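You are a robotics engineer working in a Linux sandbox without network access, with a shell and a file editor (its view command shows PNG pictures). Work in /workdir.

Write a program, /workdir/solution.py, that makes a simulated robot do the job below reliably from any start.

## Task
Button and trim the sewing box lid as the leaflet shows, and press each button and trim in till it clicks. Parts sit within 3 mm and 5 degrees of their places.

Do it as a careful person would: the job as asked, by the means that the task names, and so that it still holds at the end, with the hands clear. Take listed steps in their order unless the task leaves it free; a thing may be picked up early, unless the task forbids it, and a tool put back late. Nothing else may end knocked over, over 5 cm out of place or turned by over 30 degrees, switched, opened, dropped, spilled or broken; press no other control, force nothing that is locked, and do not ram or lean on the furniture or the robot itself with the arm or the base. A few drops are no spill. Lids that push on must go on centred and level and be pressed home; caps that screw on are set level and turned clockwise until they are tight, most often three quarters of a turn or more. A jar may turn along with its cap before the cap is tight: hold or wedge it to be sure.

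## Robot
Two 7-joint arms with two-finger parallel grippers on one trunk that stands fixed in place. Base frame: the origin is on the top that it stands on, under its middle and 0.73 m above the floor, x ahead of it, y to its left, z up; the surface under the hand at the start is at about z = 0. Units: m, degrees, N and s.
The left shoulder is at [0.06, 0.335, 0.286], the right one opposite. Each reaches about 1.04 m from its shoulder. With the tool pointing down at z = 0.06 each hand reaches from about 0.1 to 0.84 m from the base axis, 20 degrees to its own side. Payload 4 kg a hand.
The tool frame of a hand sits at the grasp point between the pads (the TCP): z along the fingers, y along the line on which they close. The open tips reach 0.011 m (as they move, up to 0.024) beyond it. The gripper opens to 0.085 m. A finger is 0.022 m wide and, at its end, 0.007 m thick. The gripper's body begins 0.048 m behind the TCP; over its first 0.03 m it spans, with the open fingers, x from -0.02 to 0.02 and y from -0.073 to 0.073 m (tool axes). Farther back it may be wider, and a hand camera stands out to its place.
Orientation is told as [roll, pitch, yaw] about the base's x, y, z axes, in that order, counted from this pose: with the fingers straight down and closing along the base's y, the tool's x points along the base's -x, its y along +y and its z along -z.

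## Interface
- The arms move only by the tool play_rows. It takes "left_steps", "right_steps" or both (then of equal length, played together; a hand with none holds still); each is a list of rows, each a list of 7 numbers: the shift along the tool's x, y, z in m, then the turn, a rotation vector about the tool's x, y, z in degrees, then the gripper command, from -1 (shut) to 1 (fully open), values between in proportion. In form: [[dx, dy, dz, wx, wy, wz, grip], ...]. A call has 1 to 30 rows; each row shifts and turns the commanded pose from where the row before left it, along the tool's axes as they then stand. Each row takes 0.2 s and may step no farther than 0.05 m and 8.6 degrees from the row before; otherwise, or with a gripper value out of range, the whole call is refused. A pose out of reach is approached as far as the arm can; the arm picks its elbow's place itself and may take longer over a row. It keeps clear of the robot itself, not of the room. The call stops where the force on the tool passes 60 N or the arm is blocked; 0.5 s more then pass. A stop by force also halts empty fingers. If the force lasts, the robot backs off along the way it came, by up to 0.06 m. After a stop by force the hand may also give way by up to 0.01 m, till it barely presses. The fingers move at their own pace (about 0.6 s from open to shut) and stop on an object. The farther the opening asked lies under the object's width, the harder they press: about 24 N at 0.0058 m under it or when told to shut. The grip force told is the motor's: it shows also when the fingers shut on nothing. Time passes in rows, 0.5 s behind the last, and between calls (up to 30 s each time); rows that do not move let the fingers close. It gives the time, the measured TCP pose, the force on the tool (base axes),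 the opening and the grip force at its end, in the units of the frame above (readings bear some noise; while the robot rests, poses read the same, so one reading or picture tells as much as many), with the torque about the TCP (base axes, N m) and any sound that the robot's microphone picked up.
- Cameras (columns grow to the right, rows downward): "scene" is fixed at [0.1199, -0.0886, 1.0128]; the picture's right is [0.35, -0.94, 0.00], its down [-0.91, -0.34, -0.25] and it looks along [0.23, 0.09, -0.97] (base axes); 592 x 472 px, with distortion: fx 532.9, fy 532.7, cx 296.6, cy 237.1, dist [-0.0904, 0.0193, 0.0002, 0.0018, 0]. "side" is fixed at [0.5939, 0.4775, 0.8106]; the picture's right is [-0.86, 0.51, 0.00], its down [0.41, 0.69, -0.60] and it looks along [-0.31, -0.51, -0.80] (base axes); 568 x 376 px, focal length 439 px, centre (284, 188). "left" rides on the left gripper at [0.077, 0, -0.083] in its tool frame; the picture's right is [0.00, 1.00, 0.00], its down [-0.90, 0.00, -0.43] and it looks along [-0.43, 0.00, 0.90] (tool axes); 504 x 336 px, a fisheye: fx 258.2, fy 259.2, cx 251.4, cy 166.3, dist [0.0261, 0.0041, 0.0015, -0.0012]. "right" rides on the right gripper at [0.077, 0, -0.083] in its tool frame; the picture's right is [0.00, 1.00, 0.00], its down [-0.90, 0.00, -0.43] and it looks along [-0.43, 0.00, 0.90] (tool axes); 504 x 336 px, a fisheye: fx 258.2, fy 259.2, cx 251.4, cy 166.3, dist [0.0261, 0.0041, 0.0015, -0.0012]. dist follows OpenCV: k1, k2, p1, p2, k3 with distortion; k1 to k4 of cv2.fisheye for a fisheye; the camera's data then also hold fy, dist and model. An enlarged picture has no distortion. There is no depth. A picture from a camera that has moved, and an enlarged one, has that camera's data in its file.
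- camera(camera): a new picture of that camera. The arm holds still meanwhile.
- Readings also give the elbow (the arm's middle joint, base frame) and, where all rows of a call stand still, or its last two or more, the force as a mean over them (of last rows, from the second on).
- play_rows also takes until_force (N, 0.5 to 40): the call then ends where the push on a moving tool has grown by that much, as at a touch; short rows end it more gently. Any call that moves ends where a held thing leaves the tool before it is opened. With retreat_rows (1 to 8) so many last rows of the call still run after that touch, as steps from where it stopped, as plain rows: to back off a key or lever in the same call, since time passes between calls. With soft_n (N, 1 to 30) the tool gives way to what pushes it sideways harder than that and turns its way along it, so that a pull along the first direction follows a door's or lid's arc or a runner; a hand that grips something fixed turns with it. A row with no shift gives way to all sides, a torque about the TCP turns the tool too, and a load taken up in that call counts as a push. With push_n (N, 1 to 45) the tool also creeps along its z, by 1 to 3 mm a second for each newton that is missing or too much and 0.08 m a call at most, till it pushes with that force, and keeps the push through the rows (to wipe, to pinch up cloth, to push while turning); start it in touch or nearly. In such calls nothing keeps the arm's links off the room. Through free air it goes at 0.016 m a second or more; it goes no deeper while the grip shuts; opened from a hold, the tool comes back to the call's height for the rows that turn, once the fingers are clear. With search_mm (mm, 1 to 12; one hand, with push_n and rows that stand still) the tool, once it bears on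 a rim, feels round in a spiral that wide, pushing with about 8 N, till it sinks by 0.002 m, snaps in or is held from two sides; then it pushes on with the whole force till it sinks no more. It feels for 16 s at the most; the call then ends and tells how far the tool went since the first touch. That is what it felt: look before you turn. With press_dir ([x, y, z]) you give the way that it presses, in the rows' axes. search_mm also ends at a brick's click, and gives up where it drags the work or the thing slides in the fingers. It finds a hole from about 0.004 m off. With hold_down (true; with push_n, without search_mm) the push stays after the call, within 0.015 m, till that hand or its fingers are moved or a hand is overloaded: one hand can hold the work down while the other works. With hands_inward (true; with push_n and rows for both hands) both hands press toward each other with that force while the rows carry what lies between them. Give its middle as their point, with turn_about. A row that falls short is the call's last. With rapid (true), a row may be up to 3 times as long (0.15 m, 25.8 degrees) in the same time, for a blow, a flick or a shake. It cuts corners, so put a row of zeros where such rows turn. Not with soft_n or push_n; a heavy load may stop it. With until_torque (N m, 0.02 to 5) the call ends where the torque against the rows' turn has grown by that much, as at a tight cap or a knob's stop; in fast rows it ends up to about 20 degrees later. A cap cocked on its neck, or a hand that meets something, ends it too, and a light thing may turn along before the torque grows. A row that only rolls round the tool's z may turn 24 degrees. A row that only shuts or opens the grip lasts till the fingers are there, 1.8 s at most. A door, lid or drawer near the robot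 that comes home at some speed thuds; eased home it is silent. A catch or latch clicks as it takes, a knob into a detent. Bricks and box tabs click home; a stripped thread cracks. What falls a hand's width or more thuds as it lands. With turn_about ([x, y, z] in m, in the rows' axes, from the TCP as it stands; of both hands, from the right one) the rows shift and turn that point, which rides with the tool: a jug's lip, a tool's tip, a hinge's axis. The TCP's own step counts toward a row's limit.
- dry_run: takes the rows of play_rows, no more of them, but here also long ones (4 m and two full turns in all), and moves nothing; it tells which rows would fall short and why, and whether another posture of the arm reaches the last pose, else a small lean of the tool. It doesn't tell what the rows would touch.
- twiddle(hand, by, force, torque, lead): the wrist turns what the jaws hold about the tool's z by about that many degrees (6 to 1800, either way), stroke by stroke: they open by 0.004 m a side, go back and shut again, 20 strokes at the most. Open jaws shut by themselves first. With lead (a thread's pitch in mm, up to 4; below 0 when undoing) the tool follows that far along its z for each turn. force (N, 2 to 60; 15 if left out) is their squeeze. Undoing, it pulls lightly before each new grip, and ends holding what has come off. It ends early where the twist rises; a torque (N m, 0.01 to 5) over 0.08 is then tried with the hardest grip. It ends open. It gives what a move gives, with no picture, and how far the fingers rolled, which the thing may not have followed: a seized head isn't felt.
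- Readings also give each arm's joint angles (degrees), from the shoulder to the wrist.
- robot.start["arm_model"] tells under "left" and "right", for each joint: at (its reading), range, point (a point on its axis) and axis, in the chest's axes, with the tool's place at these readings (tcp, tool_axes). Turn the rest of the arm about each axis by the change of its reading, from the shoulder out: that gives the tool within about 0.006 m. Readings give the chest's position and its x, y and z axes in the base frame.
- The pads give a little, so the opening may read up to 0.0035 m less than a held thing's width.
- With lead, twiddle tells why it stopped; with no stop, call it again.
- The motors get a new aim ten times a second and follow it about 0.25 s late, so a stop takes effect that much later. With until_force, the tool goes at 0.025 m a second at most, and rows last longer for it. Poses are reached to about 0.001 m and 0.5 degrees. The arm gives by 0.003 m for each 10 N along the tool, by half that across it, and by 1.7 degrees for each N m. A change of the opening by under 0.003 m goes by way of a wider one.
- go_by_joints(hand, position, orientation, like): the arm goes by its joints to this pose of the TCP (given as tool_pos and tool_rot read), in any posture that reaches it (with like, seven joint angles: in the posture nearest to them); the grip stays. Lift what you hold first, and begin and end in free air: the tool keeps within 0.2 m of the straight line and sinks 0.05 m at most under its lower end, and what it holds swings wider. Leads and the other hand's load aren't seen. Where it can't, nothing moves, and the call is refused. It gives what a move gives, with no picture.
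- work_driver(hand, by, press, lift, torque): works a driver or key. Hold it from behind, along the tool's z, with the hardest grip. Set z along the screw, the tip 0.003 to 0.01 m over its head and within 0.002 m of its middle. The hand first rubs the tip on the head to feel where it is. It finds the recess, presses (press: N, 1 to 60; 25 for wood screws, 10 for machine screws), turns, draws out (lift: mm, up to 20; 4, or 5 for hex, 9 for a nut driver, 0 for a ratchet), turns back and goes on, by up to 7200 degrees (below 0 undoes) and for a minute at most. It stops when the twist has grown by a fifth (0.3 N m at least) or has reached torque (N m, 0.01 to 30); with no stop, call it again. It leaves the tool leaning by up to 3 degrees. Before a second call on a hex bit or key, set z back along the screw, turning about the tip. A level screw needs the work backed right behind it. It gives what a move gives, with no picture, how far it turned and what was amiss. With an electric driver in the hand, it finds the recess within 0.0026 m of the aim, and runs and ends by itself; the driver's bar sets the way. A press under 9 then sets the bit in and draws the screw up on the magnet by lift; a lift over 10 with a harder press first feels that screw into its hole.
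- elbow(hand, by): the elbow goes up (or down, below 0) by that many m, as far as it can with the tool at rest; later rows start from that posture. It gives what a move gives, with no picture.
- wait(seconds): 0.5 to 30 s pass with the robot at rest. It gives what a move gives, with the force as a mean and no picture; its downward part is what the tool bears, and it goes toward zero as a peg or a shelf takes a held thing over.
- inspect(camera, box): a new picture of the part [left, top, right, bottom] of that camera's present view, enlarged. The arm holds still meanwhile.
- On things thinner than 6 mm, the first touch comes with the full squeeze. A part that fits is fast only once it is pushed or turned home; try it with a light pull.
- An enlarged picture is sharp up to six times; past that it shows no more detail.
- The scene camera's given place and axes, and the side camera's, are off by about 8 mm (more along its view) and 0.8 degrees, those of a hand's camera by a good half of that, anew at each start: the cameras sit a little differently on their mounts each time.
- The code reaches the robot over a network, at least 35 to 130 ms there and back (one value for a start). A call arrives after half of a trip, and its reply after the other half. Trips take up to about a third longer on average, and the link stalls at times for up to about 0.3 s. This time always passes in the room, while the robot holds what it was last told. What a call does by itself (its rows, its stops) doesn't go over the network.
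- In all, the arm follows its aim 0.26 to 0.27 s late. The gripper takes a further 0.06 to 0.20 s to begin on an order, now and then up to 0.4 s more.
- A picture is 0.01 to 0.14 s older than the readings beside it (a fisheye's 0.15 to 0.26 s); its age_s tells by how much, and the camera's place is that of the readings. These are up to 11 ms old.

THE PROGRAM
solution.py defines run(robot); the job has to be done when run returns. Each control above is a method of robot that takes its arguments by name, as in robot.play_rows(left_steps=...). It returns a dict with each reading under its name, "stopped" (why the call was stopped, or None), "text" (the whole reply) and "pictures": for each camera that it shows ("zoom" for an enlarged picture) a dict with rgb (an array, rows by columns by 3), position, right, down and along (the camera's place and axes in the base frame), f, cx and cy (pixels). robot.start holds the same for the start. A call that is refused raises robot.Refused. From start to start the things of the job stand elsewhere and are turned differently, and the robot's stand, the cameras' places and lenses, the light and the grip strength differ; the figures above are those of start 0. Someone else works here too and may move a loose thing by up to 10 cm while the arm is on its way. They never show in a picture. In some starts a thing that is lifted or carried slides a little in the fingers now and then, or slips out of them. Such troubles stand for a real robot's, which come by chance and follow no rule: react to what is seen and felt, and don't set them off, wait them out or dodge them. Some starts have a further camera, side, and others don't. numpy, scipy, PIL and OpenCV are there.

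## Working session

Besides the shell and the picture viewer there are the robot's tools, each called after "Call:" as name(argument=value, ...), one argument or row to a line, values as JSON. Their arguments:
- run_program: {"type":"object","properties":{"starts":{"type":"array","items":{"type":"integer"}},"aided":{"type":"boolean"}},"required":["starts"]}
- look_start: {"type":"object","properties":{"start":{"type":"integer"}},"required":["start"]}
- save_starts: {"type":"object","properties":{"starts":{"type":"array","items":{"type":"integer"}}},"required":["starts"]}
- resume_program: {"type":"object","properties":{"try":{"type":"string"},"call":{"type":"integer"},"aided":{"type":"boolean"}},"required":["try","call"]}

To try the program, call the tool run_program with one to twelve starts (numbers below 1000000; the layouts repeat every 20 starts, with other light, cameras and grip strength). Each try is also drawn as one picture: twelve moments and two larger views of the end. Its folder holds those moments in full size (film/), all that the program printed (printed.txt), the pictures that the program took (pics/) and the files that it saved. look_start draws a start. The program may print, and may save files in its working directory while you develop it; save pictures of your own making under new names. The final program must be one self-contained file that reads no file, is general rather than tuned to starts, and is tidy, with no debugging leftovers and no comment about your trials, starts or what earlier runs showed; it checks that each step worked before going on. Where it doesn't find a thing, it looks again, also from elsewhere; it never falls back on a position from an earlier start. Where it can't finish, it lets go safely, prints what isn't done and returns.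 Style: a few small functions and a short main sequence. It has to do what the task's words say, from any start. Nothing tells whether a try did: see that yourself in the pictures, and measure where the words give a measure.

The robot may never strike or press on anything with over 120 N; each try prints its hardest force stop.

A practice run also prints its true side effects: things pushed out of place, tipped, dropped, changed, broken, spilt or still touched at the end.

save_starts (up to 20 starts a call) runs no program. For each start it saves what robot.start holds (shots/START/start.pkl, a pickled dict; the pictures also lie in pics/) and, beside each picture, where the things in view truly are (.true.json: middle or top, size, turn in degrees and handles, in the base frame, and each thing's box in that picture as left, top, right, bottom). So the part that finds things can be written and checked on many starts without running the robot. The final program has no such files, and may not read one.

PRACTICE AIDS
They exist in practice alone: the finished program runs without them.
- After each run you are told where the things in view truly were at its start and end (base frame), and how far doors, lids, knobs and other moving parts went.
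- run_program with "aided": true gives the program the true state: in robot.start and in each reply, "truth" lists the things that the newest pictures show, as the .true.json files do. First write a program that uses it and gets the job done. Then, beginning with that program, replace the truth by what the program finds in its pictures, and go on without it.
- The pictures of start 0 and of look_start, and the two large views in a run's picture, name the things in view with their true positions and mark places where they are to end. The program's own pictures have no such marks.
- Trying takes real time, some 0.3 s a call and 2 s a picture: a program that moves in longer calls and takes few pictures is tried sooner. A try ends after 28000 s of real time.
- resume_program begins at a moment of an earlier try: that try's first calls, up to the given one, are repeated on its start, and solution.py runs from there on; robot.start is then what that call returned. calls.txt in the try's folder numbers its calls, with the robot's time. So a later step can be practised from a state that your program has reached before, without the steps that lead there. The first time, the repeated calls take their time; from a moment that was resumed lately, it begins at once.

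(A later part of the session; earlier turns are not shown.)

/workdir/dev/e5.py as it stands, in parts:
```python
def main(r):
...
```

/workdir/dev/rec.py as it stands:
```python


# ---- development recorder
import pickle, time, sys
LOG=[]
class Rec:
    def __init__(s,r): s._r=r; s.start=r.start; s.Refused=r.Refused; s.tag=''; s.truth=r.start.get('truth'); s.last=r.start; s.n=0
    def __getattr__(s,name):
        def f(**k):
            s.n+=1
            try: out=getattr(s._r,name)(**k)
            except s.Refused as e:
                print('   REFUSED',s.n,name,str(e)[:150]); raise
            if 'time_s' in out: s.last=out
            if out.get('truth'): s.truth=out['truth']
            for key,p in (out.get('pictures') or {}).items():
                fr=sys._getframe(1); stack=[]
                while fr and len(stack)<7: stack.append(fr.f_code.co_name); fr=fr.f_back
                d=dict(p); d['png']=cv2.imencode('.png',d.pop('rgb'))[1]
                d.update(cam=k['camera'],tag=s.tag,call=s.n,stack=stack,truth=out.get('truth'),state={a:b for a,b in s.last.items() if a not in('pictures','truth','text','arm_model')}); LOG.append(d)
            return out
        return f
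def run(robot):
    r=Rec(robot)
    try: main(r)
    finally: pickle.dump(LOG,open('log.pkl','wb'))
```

Call:
run_program(
  starts=[0,1,5,7],
  aided=true,
)

```text
start 0: the program ran to its end; ended at 219 s after 155 calls; force stops 0; side effects: none; picture: runs/007_start0/film.png
truly, at the start (base frame, m): tufted sewing box lid middle [0.335, -0.07, 0.019], turned 87.0 degrees; cream covered button middle [0.176, 0.203, 0.014], turned -100.0 degrees; yellow covered button middle [0.18, -0.1, 0.014], turned -174.0 degrees; cream covered button middle [0.439, 0.271, 0.014], turned -32.0 degrees; cream covered button middle [0.202, 0.174, 0.014], turned 15.0 degrees; yellow covered button middle [0.593, 0.163, 0.014], turned -102.0 degrees; cream covered button middle [0.499, 0.159, 0.014], turned -20.0 degrees; yellow covered button middle [0.483, 0.046, 0.014], turned 143.0 degrees; yellow covered button middle [0.383, 0.161, 0.02], turned -90.0 degrees; long nailhead trim middle [0.483, -0.121, 0.01], turned -89.0 degrees; long nailhead trim middle [0.378, -0.334, 0.017], turned 4.0 degrees; short nailhead trim middle [0.375, -0.294, 0.017], turned -86.0 degrees; short nailhead trim middle [0.451, -0.382, 0.014], turned 95.0 degrees; trim rest middle [0.376, -0.314, 0.008], turned -86.0 degrees; button block middle [0.356, 0.135, 0.01], turned -90.0 degrees; tufted lid leaflet middle [0.625, -0.09, 0.133], turned -90.0 degrees
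truly, at the end (base frame, m): tufted sewing box lid middle [0.335, -0.07, 0.019], turned 87.0 degrees; cream covered button middle [0.176, 0.203, 0.014], turned -100.0 degrees; yellow covered button middle [0.18, -0.1, 0.014], turned -174.0 degrees; cream covered button middle [0.439, 0.271, 0.014], turned -32.0 degrees; cream covered button middle [0.202, 0.174, 0.014], turned 15.0 degrees; yellow covered button middle [0.593, 0.163, 0.014], turned -102.0 degrees; cream covered button middle [0.499, 0.159, 0.014], turned -20.0 degrees; yellow covered button middle [0.483, 0.046, 0.014], turned 143.0 degrees; yellow covered button middle [0.383, 0.161, 0.02], turned -90.0 degrees; long nailhead trim middle [0.483, -0.121, 0.01], turned -89.0 degrees; long nailhead trim middle [0.378, -0.334, 0.017], turned 4.0 degrees; short nailhead trim middle [0.375, -0.294, 0.017], turned -86.0 degrees; short nailhead trim middle [0.451, -0.382, 0.014], turned 95.0 degrees; button block middle [0.356, 0.135, 0.01], turned -90.0 degrees; cross stretcher middle [0.381, 0.345, 0.006], turned -90.0 degrees; side stretcher middle [0.443, 0.38, 0.012], turned -90.0 degrees
time 218.5 2.325921558

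start 1: the program ran to its end; ended at 183 s after 129 calls; force stops 0; side effects: none; picture: runs/007_start1/film.png
truly, at the start (base frame, m): tufted sewing box lid middle [0.356, -0.175, 0.019], turned -90.0 degrees; cream covered button middle [0.124, -0.096, 0.014], turned -58.0 degrees; yellow covered button middle [0.204, -0.174, 0.014], turned -21.0 degrees; cream covered button middle [0.223, 0.017, 0.014], turned 87.0 degrees; cream covered button middle [0.503, -0.201, 0.014], turned 11.0 degrees; yellow covered button middle [0.516, 0.052, 0.014], turned -71.0 degrees; cream covered button middle [0.143, -0.188, 0.014], turned -105.0 degrees; yellow covered button middle [0.5, 0.002, 0.014], turned -14.0 degrees; yellow covered button middle [0.436, 0.127, 0.014], turned 163.0 degrees; long nailhead trim middle [0.347, -0.345, 0.017], turned 4.0 degrees; long nailhead trim middle [0.353, -0.425, 0.017], turned 4.0 degrees; short nailhead trim middle [0.35, -0.385, 0.017], turned -86.0 degrees; short nailhead trim middle [0.406, -0.51, 0.01], turned 81.0 degrees; button block middle [0.356, 0.035, 0.01], turned -90.0 degrees; tufted lid leaflet middle [0.63, -0.194, 0.133], turned -90.0 degrees; cross stretcher middle [0.381, 0.245, 0.006], turned -90.0 degrees
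truly, at the end (base frame, m): tufted sewing box lid middle [0.356, -0.175, 0.019], turned -90.0 degrees; cream covered button middle [0.124, -0.096, 0.014], turned -58.0 degrees; yellow covered button middle [0.204, -0.174, 0.014], turned -21.0 degrees; cream covered button middle [0.223, 0.017, 0.014], turned 87.0 degrees; cream covered button middle [0.503, -0.201, 0.014], turned 11.0 degrees; yellow covered button middle [0.516, 0.052, 0.014], turned -71.0 degrees; cream covered button middle [0.143, -0.188, 0.014], turned -105.0 degrees; yellow covered button middle [0.5, 0.002, 0.014], turned -14.0 degrees; yellow covered button middle [0.436, 0.127, 0.014], turned 163.0 degrees; long nailhead trim middle [0.347, -0.345, 0.017], turned 4.0 degrees; long nailhead trim middle [0.353, -0.425, 0.017], turned 4.0 degrees; short nailhead trim middle [0.35, -0.385, 0.017], turned -86.0 degrees; short nailhead trim middle [0.406, -0.51, 0.01], turned 81.0 degrees; side stretcher middle [0.443, 0.28, 0.012], turned -90.0 degrees; cross stretcher middle [0.381, 0.245, 0.006], turned -90.0 degrees; long footstool rail middle [0.314, 0.245, 0.01], turned -90.0 degrees
no cal view right 90
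no view [ 0.503 -0.201  0.014] 300
time 182.6 1.969701699

start 5: the program ran to its end; ended at 173 s after 130 calls; force stops 0; side effects: none; picture: runs/007_start5/film.png
truly, at the start (base frame, m): tufted sewing box lid middle [0.356, -0.175, 0.019], turned -90.0 degrees; cream covered button middle [0.478, -0.016, 0.014], turned 103.0 degrees; yellow covered button middle [0.433, -0.022, 0.011], turned 174.0 degrees; cream covered button middle [0.194, -0.051, 0.014], turned 65.0 degrees; cream covered button middle [0.385, -0.008, 0.019], turned 141.0 degrees; yellow covered button middle [0.204, -0.161, 0.014], turned 0.0 degrees; cream covered button middle [0.506, 0.052, 0.014], turned -30.0 degrees; yellow covered button middle [0.109, -0.05, 0.014], turned 45.0 degrees; yellow covered button middle [0.182, -0.202, 0.014], turned 119.0 degrees; long nailhead trim middle [0.36, -0.345, 0.017], turned 0.0 degrees; long nailhead trim middle [0.36, -0.425, 0.017], turned 0.0 degrees; short nailhead trim middle [0.36, -0.385, 0.017], turned -90.0 degrees; short nailhead trim middle [0.36, -0.465, 0.017], turned -90.0 degrees; red remnant middle [0.506, -0.609, 0.013], its own corners [[0.442, -0.546, 0.001], [0.416, -0.666, 0.003], [0.566, -0.694, 0.001], [0.598, -0.536, 0.009]], 39% lying open; blue remnant middle [0.31, -0.61, 0.013], its own corners [[0.208, -0.528, 0.005], [0.234, -0.691, 0.001], [0.364, -0.701, 0.001], [0.371, -0.531, 0.001]], 38% lying open; tufted lid leaflet middle [0.626, -0.224, 0.133], turned -89.0 degrees
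truly, at the end (base frame, m): tufted sewing box lid middle [0.356, -0.175, 0.019], turned -90.0 degrees; cream covered button middle [0.478, -0.016, 0.014], turned 103.0 degrees; yellow covered button middle [0.433, -0.022, 0.011], turned 174.0 degrees; cream covered button middle [0.194, -0.051, 0.014], turned 65.0 degrees; cream covered button middle [0.385, -0.008, 0.019], turned 141.0 degrees; yellow covered button middle [0.204, -0.161, 0.014], turned 0.0 degrees; cream covered button middle [0.506, 0.052, 0.014], turned -30.0 degrees; yellow covered button middle [0.109, -0.05, 0.014], turned 45.0 degrees; yellow covered button middle [0.182, -0.202, 0.014], turned 119.0 degrees; long nailhead trim middle [0.36, -0.345, 0.017], turned 0.0 degrees; long nailhead trim middle [0.36, -0.425, 0.017], turned 0.0 degrees; short nailhead trim middle [0.36, -0.385, 0.017], turned -90.0 degrees; short nailhead trim middle [0.36, -0.465, 0.017], turned -90.0 degrees; button block middle [0.342, 0.042, 0.01], turned -95.0 degrees; long footstool rail middle [0.246, 0.245, 0.01], turned -90.0 degrees; long footstool rail middle [0.314, 0.245, 0.01], turned -90.0 degrees
no cal view right 90
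time 173.1 2.028580402

start 7: the program ran to its end; ended at 210 s after 138 calls; force stops 0; side effects: none; picture: runs/007_start7/film.png
truly, at the start (base frame, m): tufted sewing box lid middle [0.356, -0.075, 0.019], turned -90.0 degrees; cream covered button middle [0.21, 0.087, 0.014], turned 72.0 degrees; yellow covered button middle [0.373, 0.192, 0.014], turned -51.0 degrees; cream covered button middle [0.162, -0.017, 0.014], turned -112.0 degrees; cream covered button middle [0.484, 0.085, 0.014], turned -176.0 degrees; yellow covered button middle [0.492, -0.161, 0.014], turned -106.0 degrees; cream covered button middle [0.076, 0.049, 0.014], turned 27.0 degrees; yellow covered button middle [0.506, 0.216, 0.014], turned -89.0 degrees; yellow covered button middle [0.273, 0.2, 0.014], turned -32.0 degrees; long nailhead trim middle [0.382, -0.249, 0.017], turned 2.0 degrees; long nailhead trim middle [0.384, -0.329, 0.017], turned 2.0 degrees; short nailhead trim middle [0.383, -0.289, 0.017], turned -88.0 degrees; short nailhead trim middle [0.385, -0.369, 0.017], turned -88.0 degrees; tufted lid leaflet middle [0.625, -0.09, 0.133], turned -90.0 degrees; red remnant middle [0.506, -0.509, 0.013], its own corners [[0.442, -0.446, 0.001], [0.417, -0.566, 0.003], [0.566, -0.594, 0.001], [0.598, -0.435, 0.009]], 39% lying open; trim rest middle [0.384, -0.309, 0.008], turned -88.0 degrees
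truly, at the end (base frame, m): tufted sewing box lid middle [0.356, -0.075, 0.019], turned -90.0 degrees; cream covered button middle [0.21, 0.087, 0.014], turned 72.0 degrees; yellow covered button middle [0.373, 0.192, 0.014], turned -51.0 degrees; cream covered button middle [0.162, -0.017, 0.014], turned -112.0 degrees; cream covered button middle [0.484, 0.085, 0.014], turned -176.0 degrees; yellow covered button middle [0.492, -0.161, 0.014], turned -106.0 degrees; cream covered button middle [0.076, 0.049, 0.014], turned 27.0 degrees; yellow covered button middle [0.506, 0.216, 0.014], turned -89.0 degrees; yellow covered button middle [0.273, 0.2, 0.014], turned -32.0 degrees; long nailhead trim middle [0.382, -0.249, 0.017], turned 2.0 degrees; long nailhead trim middle [0.384, -0.329, 0.017], turned 2.0 degrees; short nailhead trim middle [0.383, -0.289, 0.017], turned -88.0 degrees; short nailhead trim middle [0.385, -0.369, 0.017], turned -88.0 degrees; button block middle [0.356, 0.135, 0.01], turned -90.0 degrees; cross stretcher middle [0.383, 0.33, 0.006], turned -98.0 degrees; long footstool rail middle [0.314, 0.345, 0.01], turned -90.0 degrees
no view [ 0.162 -0.017  0.014] 180
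no view [0.076 0.049 0.014] 180
time 210.0 2.14374163
```

```bash
cd /workdir; for d in $(ls -d runs/* | tail -4); do echo $d; cut -c1-200 $d/printed.txt | head -20; done; df -h . | tail -1; du -sh runs
```

```text
runs/007_start0
time 218.5 2.325921558
runs/007_start1
no cal view right 90
no view [ 0.503 -0.201  0.014] 300
time 182.6 1.969701699
runs/007_start5
no cal view right 90
time 173.1 2.028580402
runs/007_start7
no view [ 0.162 -0.017  0.014] 180
no view [0.076 0.049 0.014] 180
time 210.0 2.14374163
/dev/vda        252G  1.7G   80G   3% /
238M	runs
```

Call:
run_program(
  starts=[28,29,30,32,33,34,36,39,23,38],
  aided=true,
)

```text
start 28: the program ran to its end; ended at 197 s after 129 calls; force stops 0; side effects: none; picture: runs/008_start28/film.png
truly, at the start (base frame, m): tufted sewing box lid middle [0.356, -0.125, 0.019], turned -90.0 degrees; cream covered button middle [0.229, 0.067, 0.014], turned 139.0 degrees; yellow covered button middle [0.485, 0.184, 0.014], turned 75.0 degrees; cream covered button middle [0.222, -0.083, 0.014], turned -128.0 degrees; cream covered button middle [0.312, 0.029, 0.014], turned -174.0 degrees; yellow covered button middle [0.153, 0.04, 0.014], turned -40.0 degrees; cream covered button middle [0.346, 0.183, 0.014], turned -73.0 degrees; yellow covered button middle [0.49, -0.008, 0.014], turned 126.0 degrees; yellow covered button middle [0.435, 0.2, 0.014], turned 166.0 degrees; long nailhead trim middle [0.49, -0.17, 0.01], turned 97.0 degrees; long nailhead trim middle [0.358, -0.378, 0.017], turned -1.0 degrees; short nailhead trim middle [0.359, -0.338, 0.017], turned -91.0 degrees; short nailhead trim middle [0.358, -0.418, 0.017], turned -91.0 degrees; trim rest middle [0.359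, -0.358, 0.008], turned -91.0 degrees; tufted lid leaflet middle [0.625, -0.14, 0.133], turned -90.0 degrees; button block middle [0.367, 0.096, 0.01], turned -88.0 degrees
truly, at the end (base frame, m): tufted sewing box lid middle [0.356, -0.125, 0.019], turned -90.0 degrees; cream covered button middle [0.229, 0.067, 0.014], turned 139.0 degrees; yellow covered button middle [0.485, 0.184, 0.014], turned 75.0 degrees; cream covered button middle [0.222, -0.083, 0.014], turned -128.0 degrees; cream covered button middle [0.312, 0.029, 0.014], turned -174.0 degrees; yellow covered button middle [0.153, 0.04, 0.014], turned -40.0 degrees; cream covered button middle [0.346, 0.183, 0.014], turned -73.0 degrees; yellow covered button middle [0.49, -0.008, 0.014], turned 126.0 degrees; yellow covered button middle [0.435, 0.2, 0.014], turned 166.0 degrees; long nailhead trim middle [0.49, -0.17, 0.01], turned 97.0 degrees; long nailhead trim middle [0.358, -0.378, 0.017], turned -1.0 degrees; short nailhead trim middle [0.359, -0.338, 0.017], turned -91.0 degrees; short nailhead trim middle [0.358, -0.418, 0.017], turned -91.0 degrees; side stretcher middle [0.443, 0.33, 0.012], turned -90.0 degrees; cross stretcher middle [0.381, 0.295, 0.006], turned -90.0 degrees; long footstool rail middle [0.314, 0.295, 0.01], turned -90.0 degrees
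time 196.6 2.000778376

start 29: the program ran to its end; ended at 192 s after 127 calls; force stops 0; side effects: none; picture: runs/008_start29/film.png
truly, at the start (base frame, m): tufted sewing box lid middle [0.356, -0.175, 0.019], turned -90.0 degrees; cream covered button middle [0.485, -0.167, 0.014], turned 113.0 degrees; yellow covered button middle [0.552, 0.078, 0.014], turned 46.0 degrees; cream covered button middle [0.386, -0.031, 0.011], turned -1.0 degrees; cream covered button middle [0.177, 0.006, 0.014], turned -126.0 degrees; yellow covered button middle [0.229, -0.085, 0.014], turned -59.0 degrees; cream covered button middle [0.484, -0.214, 0.014], turned 179.0 degrees; yellow covered button middle [0.436, 0.143, 0.014], turned 89.0 degrees; yellow covered button middle [0.501, -0.041, 0.014], turned 110.0 degrees; long nailhead trim middle [0.356, -0.346, 0.017], turned -2.0 degrees; long nailhead trim middle [0.353, -0.426, 0.017], turned -2.0 degrees; short nailhead trim middle [0.355, -0.386, 0.017], turned -92.0 degrees; short nailhead trim middle [0.286, -0.477, 0.014], turned 96.0 degrees; tufted lid leaflet middle [0.625, -0.19, 0.133], turned -90.0 degrees; trim rest middle [0.354, -0.406, 0.008], turned -92.0 degrees; red remnant middle [0.506, -0.609, 0.013], its own corners [[0.442, -0.546, 0.001], [0.416, -0.666, 0.003], [0.566, -0.694, 0.001], [0.598, -0.536, 0.009]], 39% lying open
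truly, at the end (base frame, m): tufted sewing box lid middle [0.356, -0.175, 0.019], turned -90.0 degrees; cream covered button middle [0.485, -0.167, 0.014], turned 113.0 degrees; yellow covered button middle [0.552, 0.078, 0.014], turned 46.0 degrees; cream covered button middle [0.386, -0.031, 0.011], turned -1.0 degrees; cream covered button middle [0.177, 0.006, 0.014], turned -126.0 degrees; yellow covered button middle [0.229, -0.085, 0.014], turned -59.0 degrees; cream covered button middle [0.484, -0.214, 0.014], turned 179.0 degrees; yellow covered button middle [0.436, 0.143, 0.014], turned 89.0 degrees; yellow covered button middle [0.501, -0.041, 0.014], turned 110.0 degrees; long nailhead trim middle [0.356, -0.346, 0.017], turned -2.0 degrees; long nailhead trim middle [0.353, -0.426, 0.017], turned -2.0 degrees; short nailhead trim middle [0.355, -0.386, 0.017], turned -92.0 degrees; short nailhead trim middle [0.286, -0.477, 0.014], turned 96.0 degrees; side stretcher middle [0.443, 0.28, 0.012], turned -90.0 degrees; cross stretcher middle [0.381, 0.245, 0.006], turned -90.0 degrees; button block middle [0.344, 0.071, 0.01], turned -89.0 degrees
no cal view right 90
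no view [ 0.484 -0.214  0.014] 300
no view [ 0.485 -0.167  0.014] 300
time 192.3 2.022404566

start 30: the program ran to its end; ended at 185 s after 127 calls; force stops 0; side effects: none; picture: runs/008_start30/film.png
truly, at the start (base frame, m): tufted sewing box lid middle [0.363, -0.179, 0.019], turned -88.0 degrees; cream covered button middle [0.408, -0.031, 0.01], turned 0.0 degrees; yellow covered button middle [0.226, 0.031, 0.014], turned 145.0 degrees; cream covered button middle [0.223, -0.151, 0.014], turned 65.0 degrees; cream covered button middle [0.488, -0.055, 0.014], turned 0.0 degrees; yellow covered button middle [0.161, 0.063, 0.014], turned 175.0 degrees; cream covered button middle [0.546, 0.094, 0.014], turned -18.0 degrees; yellow covered button middle [0.158, -0.048, 0.014], turned -69.0 degrees; yellow covered button middle [0.153, -0.095, 0.014], turned 130.0 degrees; long nailhead trim middle [0.356, -0.345, 0.017], turned 0.0 degrees; long nailhead trim middle [0.356, -0.425, 0.017], turned 0.0 degrees; short nailhead trim middle [0.356, -0.385, 0.017], turned -90.0 degrees; short nailhead trim middle [0.265, -0.482, 0.013], turned 111.0 degrees; tufted lid leaflet middle [0.622, -0.202, 0.133], turned -90.0 degrees; red remnant middle [0.506, -0.609, 0.013], its own corners [[0.442, -0.546, 0.001], [0.416, -0.666, 0.003], [0.566, -0.694, 0.001], [0.598, -0.536, 0.009]], 39% lying open; blue remnant middle [0.31, -0.61, 0.013], its own corners [[0.208, -0.528, 0.005], [0.234, -0.691, 0.001], [0.364, -0.701, 0.001], [0.371, -0.531, 0.001]], 38% lying open
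truly, at the end (base frame, m): tufted sewing box lid middle [0.363, -0.179, 0.019], turned -88.0 degrees; cream covered button middle [0.408, -0.031, 0.01], turned 0.0 degrees; yellow covered button middle [0.226, 0.031, 0.014], turned 145.0 degrees; cream covered button middle [0.223, -0.151, 0.014], turned 65.0 degrees; cream covered button middle [0.488, -0.055, 0.014], turned 0.0 degrees; yellow covered button middle [0.161, 0.063, 0.014], turned 175.0 degrees; cream covered button middle [0.546, 0.094, 0.014], turned -18.0 degrees; yellow covered button middle [0.158, -0.048, 0.014], turned -69.0 degrees; yellow covered button middle [0.153, -0.095, 0.014], turned 130.0 degrees; long nailhead trim middle [0.356, -0.345, 0.017], turned 0.0 degrees; long nailhead trim middle [0.356, -0.425, 0.017], turned 0.0 degrees; short nailhead trim middle [0.356, -0.385, 0.017], turned -90.0 degrees; short nailhead trim middle [0.265, -0.482, 0.013], turned 111.0 degrees; long footstool rail middle [0.246, 0.245, 0.01], turned -90.0 degrees; long footstool rail middle [0.314, 0.245, 0.01], turned -90.0 degrees; cross stretcher middle [0.381, 0.245, 0.006], turned -90.0 degrees
no cal view right 90
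time 185.0 1.996033708

start 32: the program ran to its end; ended at 212 s after 141 calls; force stops 0; side effects: none; picture: runs/008_start32/film.png
truly, at the start (base frame, m): tufted sewing box lid middle [0.356, -0.175, 0.019], turned -90.0 degrees; cream covered button middle [0.099, -0.067, 0.014], turned 84.0 degrees; yellow covered button middle [0.105, 0.052, 0.014], turned 60.0 degrees; cream covered button middle [0.49, -0.062, 0.014], turned -36.0 degrees; cream covered button middle [0.207, -0.005, 0.014], turned 167.0 degrees; yellow covered button middle [0.503, 0.12, 0.014], turned -101.0 degrees; cream covered button middle [0.202, -0.057, 0.014], turned -123.0 degrees; yellow covered button middle [0.529, 0.071, 0.014], turned -25.0 degrees; yellow covered button middle [0.299, -0.031, 0.014], turned 48.0 degrees; long nailhead trim middle [0.324, -0.35, 0.017], turned 2.0 degrees; long nailhead trim middle [0.327, -0.43, 0.017], turned 2.0 degrees; short nailhead trim middle [0.333, -0.39, 0.017], turned -97.0 degrees; short nailhead trim middle [0.238, -0.486, 0.013], turned 105.0 degrees; button block middle [0.356, 0.035, 0.01], turned -90.0 degrees; blue remnant middle [0.31, -0.61, 0.013], its own corners [[0.208, -0.528, 0.005], [0.234, -0.69, 0.001], [0.364, -0.7, 0.001], [0.371, -0.531, 0.001]], 38% lying open; red remnant middle [0.506, -0.609, 0.013], its own corners [[0.442, -0.546, 0.001], [0.417, -0.666, 0.003], [0.566, -0.694, 0.001], [0.598, -0.535, 0.009]], 39% lying open
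truly, at the end (base frame, m): tufted sewing box lid middle [0.356, -0.175, 0.019], turned -90.0 degrees; cream covered button middle [0.099, -0.067, 0.014], turned 84.0 degrees; yellow covered button middle [0.105, 0.052, 0.014], turned 60.0 degrees; cream covered button middle [0.49, -0.062, 0.014], turned -36.0 degrees; cream covered button middle [0.207, -0.005, 0.014], turned 167.0 degrees; yellow covered button middle [0.503, 0.12, 0.014], turned -101.0 degrees; cream covered button middle [0.202, -0.057, 0.014], turned -123.0 degrees; yellow covered button middle [0.529, 0.071, 0.014], turned -25.0 degrees; yellow covered button middle [0.299, -0.031, 0.014], turned 48.0 degrees; long nailhead trim middle [0.324, -0.35, 0.017], turned 2.0 degrees; long nailhead trim middle [0.327, -0.43, 0.017], turned 2.0 degrees; short nailhead trim middle [0.333, -0.39, 0.017], turned -97.0 degrees; short nailhead trim middle [0.238, -0.486, 0.013], turned 105.0 degrees; side stretcher middle [0.443, 0.28, 0.012], turned -90.0 degrees; cross stretcher middle [0.381, 0.245, 0.006], turned -90.0 degrees; long footstool rail middle [0.314, 0.245, 0.01], turned -90.0 degrees
no cal view right 90
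no view [ 0.099 -0.067  0.014] 180
time 212.1 2.235669252

start 33: the program ran to its end; ended at 185 s after 135 calls; force stops 0; side effects: none; picture: runs/008_start33/film.png
truly, at the start (base frame, m): tufted sewing box lid middle [0.355, -0.074, 0.019], turned -89.0 degrees; cream covered button middle [0.484, -0.154, 0.014], turned 42.0 degrees; yellow covered button middle [0.124, 0.059, 0.014], turned -72.0 degrees; cream covered button middle [0.138, 0.005, 0.014], turned -150.0 degrees; cream covered button middle [0.491, -0.011, 0.014], turned -103.0 degrees; yellow covered button middle [0.215, -0.059, 0.014], turned -155.0 degrees; cream covered button middle [0.441, 0.223, 0.014], turned -45.0 degrees; yellow covered button middle [0.185, 0.147, 0.014], turned -124.0 degrees; yellow covered button middle [0.386, 0.261, 0.013], turned 29.0 degrees; long nailhead trim middle [0.379, -0.249, 0.017], turned 1.0 degrees; long nailhead trim middle [0.38, -0.329, 0.017], turned 1.0 degrees; short nailhead trim middle [0.38, -0.289, 0.017], turned -89.0 degrees; short nailhead trim middle [0.381, -0.369, 0.017], turned -89.0 degrees; red remnant middle [0.506, -0.509, 0.013], its own corners [[0.442, -0.446, 0.001], [0.417, -0.566, 0.003], [0.566, -0.594, 0.001], [0.598, -0.435, 0.009]], 39% lying open; tufted lid leaflet middle [0.627, -0.093, 0.133], turned -89.0 degrees; trim rest middle [0.38, -0.309, 0.008], turned -89.0 degrees
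truly, at the end (base frame, m): tufted sewing box lid middle [0.355, -0.074, 0.019], turned -89.0 degrees; cream covered button middle [0.484, -0.154, 0.014], turned 42.0 degrees; yellow covered button middle [0.124, 0.059, 0.014], turned -72.0 degrees; cream covered button middle [0.138, 0.005, 0.014], turned -150.0 degrees; cream covered button middle [0.491, -0.011, 0.014], turned -103.0 degrees; yellow covered button middle [0.215, -0.059, 0.014], turned -155.0 degrees; cream covered button middle [0.441, 0.223, 0.014], turned -45.0 degrees; yellow covered button middle [0.185, 0.147, 0.014], turned -124.0 degrees; yellow covered button middle [0.386, 0.261, 0.013], turned 29.0 degrees; long nailhead trim middle [0.379, -0.249, 0.017], turned 1.0 degrees; long nailhead trim middle [0.38, -0.329, 0.017], turned 1.0 degrees; short nailhead trim middle [0.38, -0.289, 0.017], turned -89.0 degrees; short nailhead trim middle [0.381, -0.369, 0.017], turned -89.0 degrees; button block middle [0.356, 0.135, 0.01], turned -90.0 degrees; blue remnant middle [0.31, -0.51, 0.013], its own corners [[0.208, -0.428, 0.005], [0.234, -0.59, 0.001], [0.364, -0.6, 0.001], [0.371, -0.431, 0.001]], 38% lying open; trim rest middle [0.38, -0.309, 0.008], turned -89.0 degrees
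no view [ 0.484 -0.154  0.014] 300
no view [0.138 0.005 0.014] 180
time 184.6 2.13820043

start 34: the program ran to its end; ended at 184 s after 129 calls; force stops 0; side effects: none; picture: runs/008_start34/film.png
truly, at the start (base frame, m): tufted sewing box lid middle [0.356, -0.075, 0.019], turned -90.0 degrees; cream covered button middle [0.11, -0.06, 0.014], turned 165.0 degrees; yellow covered button middle [0.431, 0.242, 0.014], turned 40.0 degrees; cream covered button middle [0.221, -0.12, 0.014], turned 126.0 degrees; cream covered button middle [0.486, 0.014, 0.014], turned 92.0 degrees; yellow covered button middle [0.495, 0.067, 0.014], turned -18.0 degrees; cream covered button middle [0.187, -0.028, 0.014], turned -32.0 degrees; yellow covered button middle [0.197, 0.198, 0.014], turned 141.0 degrees; yellow covered button middle [0.384, 0.209, 0.014], turned 32.0 degrees; long nailhead trim middle [0.373, -0.242, 0.017], turned -2.0 degrees; long nailhead trim middle [0.371, -0.322, 0.017], turned -2.0 degrees; short nailhead trim middle [0.372, -0.282, 0.017], turned -92.0 degrees; short nailhead trim middle [0.358, -0.415, 0.01], turned 96.0 degrees; red remnant middle [0.506, -0.509, 0.013], its own corners [[0.442, -0.446, 0.001], [0.416, -0.566, 0.003], [0.566, -0.594, 0.001], [0.598, -0.436, 0.009]], 39% lying open; blue remnant middle [0.309, -0.51, 0.013], its own corners [[0.208, -0.426, 0.004], [0.234, -0.591, 0.001], [0.364, -0.601, 0.001], [0.371, -0.431, 0.001]], 38% lying open; tufted lid leaflet middle [0.625, -0.09, 0.133], turned -90.0 degrees
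truly, at the end (base frame, m): tufted sewing box lid middle [0.356, -0.075, 0.019], turned -90.0 degrees; cream covered button middle [0.11, -0.06, 0.014], turned 165.0 degrees; yellow covered button middle [0.431, 0.242, 0.014], turned 40.0 degrees; cream covered button middle [0.221, -0.12, 0.014], turned 126.0 degrees; cream covered button middle [0.486, 0.014, 0.014], turned 92.0 degrees; yellow covered button middle [0.495, 0.067, 0.014], turned -18.0 degrees; cream covered button middle [0.187, -0.028, 0.014], turned -32.0 degrees; yellow covered button middle [0.197, 0.198, 0.014], turned 141.0 degrees; yellow covered button middle [0.384, 0.209, 0.014], turned 32.0 degrees; long nailhead trim middle [0.373, -0.242, 0.017], turned -2.0 degrees; long nailhead trim middle [0.371, -0.322, 0.017], turned -2.0 degrees; short nailhead trim middle [0.372, -0.282, 0.017], turned -92.0 degrees; short nailhead trim middle [0.358, -0.415, 0.01], turned 96.0 degrees; side stretcher middle [0.443, 0.38, 0.012], turned -90.0 degrees; cross stretcher middle [0.381, 0.345, 0.006], turned -90.0 degrees; long footstool rail middle [0.314, 0.345, 0.01], turned -90.0 degrees
no view [ 0.11  -0.06   0.014] 180
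time 184.2 2.044131147

start 36: the program ran to its end; ended at 183 s after 130 calls; force stops 0; side effects: none; picture: runs/008_start36/film.png
truly, at the start (base frame, m): tufted sewing box lid middle [0.35, -0.058, 0.019], turned -91.0 degrees; cream covered button middle [0.505, 0.16, 0.014], turned 137.0 degrees; yellow covered button middle [0.162, 0.156, 0.014], turned 102.0 degrees; cream covered button middle [0.363, 0.202, 0.014], turned -98.0 degrees; cream covered button middle [0.495, 0.09, 0.014], turned -86.0 degrees; yellow covered button middle [0.505, 0.289, 0.014], turned -20.0 degrees; cream covered button middle [0.156, -0.049, 0.014], turned -48.0 degrees; yellow covered button middle [0.209, 0.076, 0.014], turned 102.0 degrees; yellow covered button middle [0.424, 0.216, 0.014], turned -88.0 degrees; long nailhead trim middle [0.376, -0.237, 0.017], turned 7.0 degrees; long nailhead trim middle [0.386, -0.317, 0.017], turned 7.0 degrees; short nailhead trim middle [0.381, -0.277, 0.017], turned -83.0 degrees; short nailhead trim middle [0.419, -0.409, 0.01], turned -99.0 degrees; red remnant middle [0.506, -0.509, 0.013], its own corners [[0.443, -0.447, 0.001], [0.417, -0.566, 0.003], [0.566, -0.594, 0.001], [0.598, -0.435, 0.009]], 39% lying open; button block middle [0.356, 0.135, 0.01], turned -90.0 degrees; trim rest middle [0.384, -0.297, 0.008], turned -83.0 degrees
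truly, at the end (base frame, m): tufted sewing box lid middle [0.35, -0.058, 0.019], turned -91.0 degrees; cream covered button middle [0.505, 0.16, 0.014], turned 137.0 degrees; yellow covered button middle [0.162, 0.156, 0.014], turned 102.0 degrees; cream covered button middle [0.363, 0.202, 0.014], turned -98.0 degrees; cream covered button middle [0.495, 0.09, 0.014], turned -86.0 degrees; yellow covered button middle [0.505, 0.289, 0.014], turned -20.0 degrees; cream covered button middle [0.156, -0.049, 0.014], turned -48.0 degrees; yellow covered button middle [0.209, 0.076, 0.014], turned 102.0 degrees; yellow covered button middle [0.424, 0.216, 0.014], turned -88.0 degrees; long nailhead trim middle [0.376, -0.237, 0.017], turned 7.0 degrees; long nailhead trim middle [0.386, -0.317, 0.017], turned 7.0 degrees; short nailhead trim middle [0.381, -0.277, 0.017], turned -83.0 degrees; short nailhead trim middle [0.419, -0.409, 0.01], turned -99.0 degrees; side stretcher middle [0.443, 0.38, 0.012], turned -90.0 degrees; cross stretcher middle [0.381, 0.345, 0.006], turned -90.0 degrees; button block middle [0.356, 0.135, 0.01], turned -90.0 degrees
no view [ 0.156 -0.049  0.014] 180
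time 183.2 2.085060724

start 39: the program ran to its end; ended at 163 s after 117 calls; force stops 0; side effects: none; picture: runs/008_start39/film.png
truly, at the start (base frame, m): tufted sewing box lid middle [0.356, -0.175, 0.019], turned -90.0 degrees; cream covered button middle [0.47, 0.172, 0.014], turned 144.0 degrees; yellow covered button middle [0.21, -0.11, 0.014], turned -52.0 degrees; cream covered button middle [0.16, 0.034, 0.008], turned 121.0 degrees; cream covered button middle [0.435, 0.119, 0.014], turned -20.0 degrees; yellow covered button middle [0.204, -0.183, 0.014], turned 8.0 degrees; cream covered button middle [0.479, -0.166, 0.014], turned -56.0 degrees; yellow covered button middle [0.102, -0.056, 0.014], turned -152.0 degrees; yellow covered button middle [0.48, -0.025, 0.014], turned 121.0 degrees; long nailhead trim middle [0.334, -0.343, 0.017], turned 5.0 degrees; long nailhead trim middle [0.341, -0.423, 0.017], turned 5.0 degrees; short nailhead trim middle [0.337, -0.383, 0.017], turned -85.0 degrees; short nailhead trim middle [0.344, -0.463, 0.017], turned -85.0 degrees; button block middle [0.336, 0.034, 0.01], turned -97.0 degrees; blue remnant middle [0.31, -0.61, 0.013], its own corners [[0.208, -0.528, 0.005], [0.234, -0.691, 0.001], [0.364, -0.701, 0.001], [0.371, -0.531, 0.001]], 38% lying open; trim rest middle [0.339, -0.403, 0.008], turned -85.0 degrees
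truly, at the end (base frame, m): tufted sewing box lid middle [0.356, -0.175, 0.019], turned -90.0 degrees; cream covered button middle [0.47, 0.172, 0.014], turned 144.0 degrees; yellow covered button middle [0.21, -0.11, 0.014], turned -52.0 degrees; cream covered button middle [0.16, 0.034, 0.008], turned 121.0 degrees; cream covered button middle [0.435, 0.119, 0.014], turned -20.0 degrees; yellow covered button middle [0.204, -0.183, 0.014], turned 8.0 degrees; cream covered button middle [0.479, -0.166, 0.014], turned -56.0 degrees; yellow covered button middle [0.102, -0.056, 0.014], turned -152.0 degrees; yellow covered button middle [0.48, -0.025, 0.014], turned 121.0 degrees; long nailhead trim middle [0.334, -0.343, 0.017], turned 5.0 degrees; long nailhead trim middle [0.341, -0.423, 0.017], turned 5.0 degrees; short nailhead trim middle [0.337, -0.383, 0.017], turned -85.0 degrees; short nailhead trim middle [0.344, -0.463, 0.017], turned -85.0 degrees; button block middle [0.336, 0.034, 0.01], turned -97.0 degrees; cross stretcher middle [0.381, 0.245, 0.006], turned -90.0 degrees; side stretcher middle [0.443, 0.28, 0.012], turned -90.0 degrees
no cal view right 90
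no view [0.16  0.034 0.008] 180
no view [ 0.479 -0.166  0.014] 300
time 163.0 1.856991035

start 23: the program ran to its end; ended at 200 s after 143 calls; force stops 0; side effects: none; picture: runs/008_start23/film.png
truly, at the start (base frame, m): tufted sewing box lid middle [0.348, -0.174, 0.019], turned -86.0 degrees; cream covered button middle [0.123, -0.169, 0.014], turned -119.0 degrees; yellow covered button middle [0.204, -0.122, 0.014], turned 47.0 degrees; cream covered button middle [0.303, 0.105, 0.014], turned 154.0 degrees; cream covered button middle [0.551, 0.043, 0.014], turned 78.0 degrees; yellow covered button middle [0.453, 0.097, 0.014], turned -106.0 degrees; cream covered button middle [0.178, -0.019, 0.014], turned 88.0 degrees; yellow covered button middle [0.481, -0.066, 0.014], turned 63.0 degrees; yellow covered button middle [0.502, 0.045, 0.014], turned 16.0 degrees; long nailhead trim middle [0.366, -0.345, 0.017], turned 0.0 degrees; long nailhead trim middle [0.366, -0.425, 0.017], turned 0.0 degrees; short nailhead trim middle [0.366, -0.385, 0.017], turned -90.0 degrees; short nailhead trim middle [0.436, -0.471, 0.014], turned 91.0 degrees; button block middle [0.354, 0.021, 0.01], turned -90.0 degrees; blue remnant middle [0.31, -0.61, 0.013], its own corners [[0.208, -0.528, 0.005], [0.234, -0.691, 0.001], [0.364, -0.701, 0.001], [0.371, -0.531, 0.001]], 38% lying open; red remnant middle [0.506, -0.609, 0.013], its own corners [[0.442, -0.546, 0.001], [0.416, -0.666, 0.003], [0.566, -0.694, 0.001], [0.598, -0.536, 0.009]], 39% lying open
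truly, at the end (base frame, m): tufted sewing box lid middle [0.348, -0.174, 0.019], turned -86.0 degrees; cream covered button middle [0.123, -0.169, 0.014], turned -119.0 degrees; yellow covered button middle [0.204, -0.122, 0.014], turned 47.0 degrees; cream covered button middle [0.303, 0.105, 0.014], turned 154.0 degrees; cream covered button middle [0.551, 0.043, 0.014], turned 78.0 degrees; yellow covered button middle [0.453, 0.097, 0.014], turned -106.0 degrees; cream covered button middle [0.178, -0.019, 0.014], turned 88.0 degrees; yellow covered button middle [0.481, -0.066, 0.014], turned 63.0 degrees; yellow covered button middle [0.502, 0.045, 0.014], turned 16.0 degrees; long nailhead trim middle [0.366, -0.345, 0.017], turned 0.0 degrees; long nailhead trim middle [0.366, -0.425, 0.017], turned 0.0 degrees; short nailhead trim middle [0.366, -0.385, 0.017], turned -90.0 degrees; short nailhead trim middle [0.436, -0.471, 0.014], turned 91.0 degrees; side stretcher middle [0.443, 0.28, 0.012], turned -90.0 degrees; cross stretcher middle [0.381, 0.245, 0.006], turned -90.0 degrees; button block middle [0.354, 0.021, 0.01], turned -90.0 degrees
no cal view right 90
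time 200.3 2.167612433

start 38: the program ran to its end; ended at 167 s after 117 calls; force stops 0; side effects: none; picture: runs/008_start38/film.png
truly, at the start (base frame, m): tufted sewing box lid middle [0.354, -0.175, 0.019], turned -92.0 degrees; cream covered button middle [0.155, -0.114, 0.014], turned 173.0 degrees; yellow covered button middle [0.517, 0.108, 0.014], turned 103.0 degrees; cream covered button middle [0.4, 0.106, 0.014], turned 174.0 degrees; cream covered button middle [0.48, -0.161, 0.014], turned 3.0 degrees; yellow covered button middle [0.364, 0.161, 0.014], turned 70.0 degrees; cream covered button middle [0.486, -0.115, 0.014], turned -46.0 degrees; yellow covered button middle [0.343, 0.097, 0.014], turned 178.0 degrees; yellow covered button middle [0.202, 0.005, 0.014], turned -15.0 degrees; long nailhead trim middle [0.356, -0.345, 0.017], turned 0.0 degrees; long nailhead trim middle [0.356, -0.425, 0.017], turned 0.0 degrees; short nailhead trim middle [0.356, -0.385, 0.017], turned -90.0 degrees; short nailhead trim middle [0.356, -0.465, 0.017], turned -90.0 degrees; red remnant middle [0.506, -0.609, 0.013], its own corners [[0.442, -0.546, 0.001], [0.417, -0.666, 0.003], [0.566, -0.694, 0.001], [0.598, -0.535, 0.009]], 39% lying open; tufted lid leaflet middle [0.621, -0.206, 0.133], turned -92.0 degrees; blue remnant middle [0.31, -0.61, 0.013], its own corners [[0.208, -0.528, 0.005], [0.234, -0.69, 0.001], [0.364, -0.7, 0.001], [0.371, -0.531, 0.001]], 38% lying open
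truly, at the end (base frame, m): tufted sewing box lid middle [0.354, -0.175, 0.019], turned -92.0 degrees; cream covered button middle [0.155, -0.114, 0.014], turned 173.0 degrees; yellow covered button middle [0.517, 0.108, 0.014], turned 103.0 degrees; cream covered button middle [0.4, 0.106, 0.014], turned 174.0 degrees; cream covered button middle [0.48, -0.161, 0.014], turned 3.0 degrees; yellow covered button middle [0.364, 0.161, 0.014], turned 70.0 degrees; cream covered button middle [0.486, -0.115, 0.014], turned -46.0 degrees; yellow covered button middle [0.343, 0.097, 0.014], turned 178.0 degrees; yellow covered button middle [0.202, 0.005, 0.014], turned -15.0 degrees; long nailhead trim middle [0.356, -0.345, 0.017], turned 0.0 degrees; long nailhead trim middle [0.356, -0.425, 0.017], turned 0.0 degrees; short nailhead trim middle [0.356, -0.385, 0.017], turned -90.0 degrees; short nailhead trim middle [0.356, -0.465, 0.017], turned -90.0 degrees; cross stretcher middle [0.372, 0.26, 0.006], turned -83.0 degrees; side stretcher middle [0.443, 0.28, 0.012], turned -90.0 degrees; long footstool rail middle [0.314, 0.245, 0.01], turned -90.0 degrees
no cal view right 90
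no view [ 0.48  -0.161  0.014] 300
time 166.5 1.882184927
```

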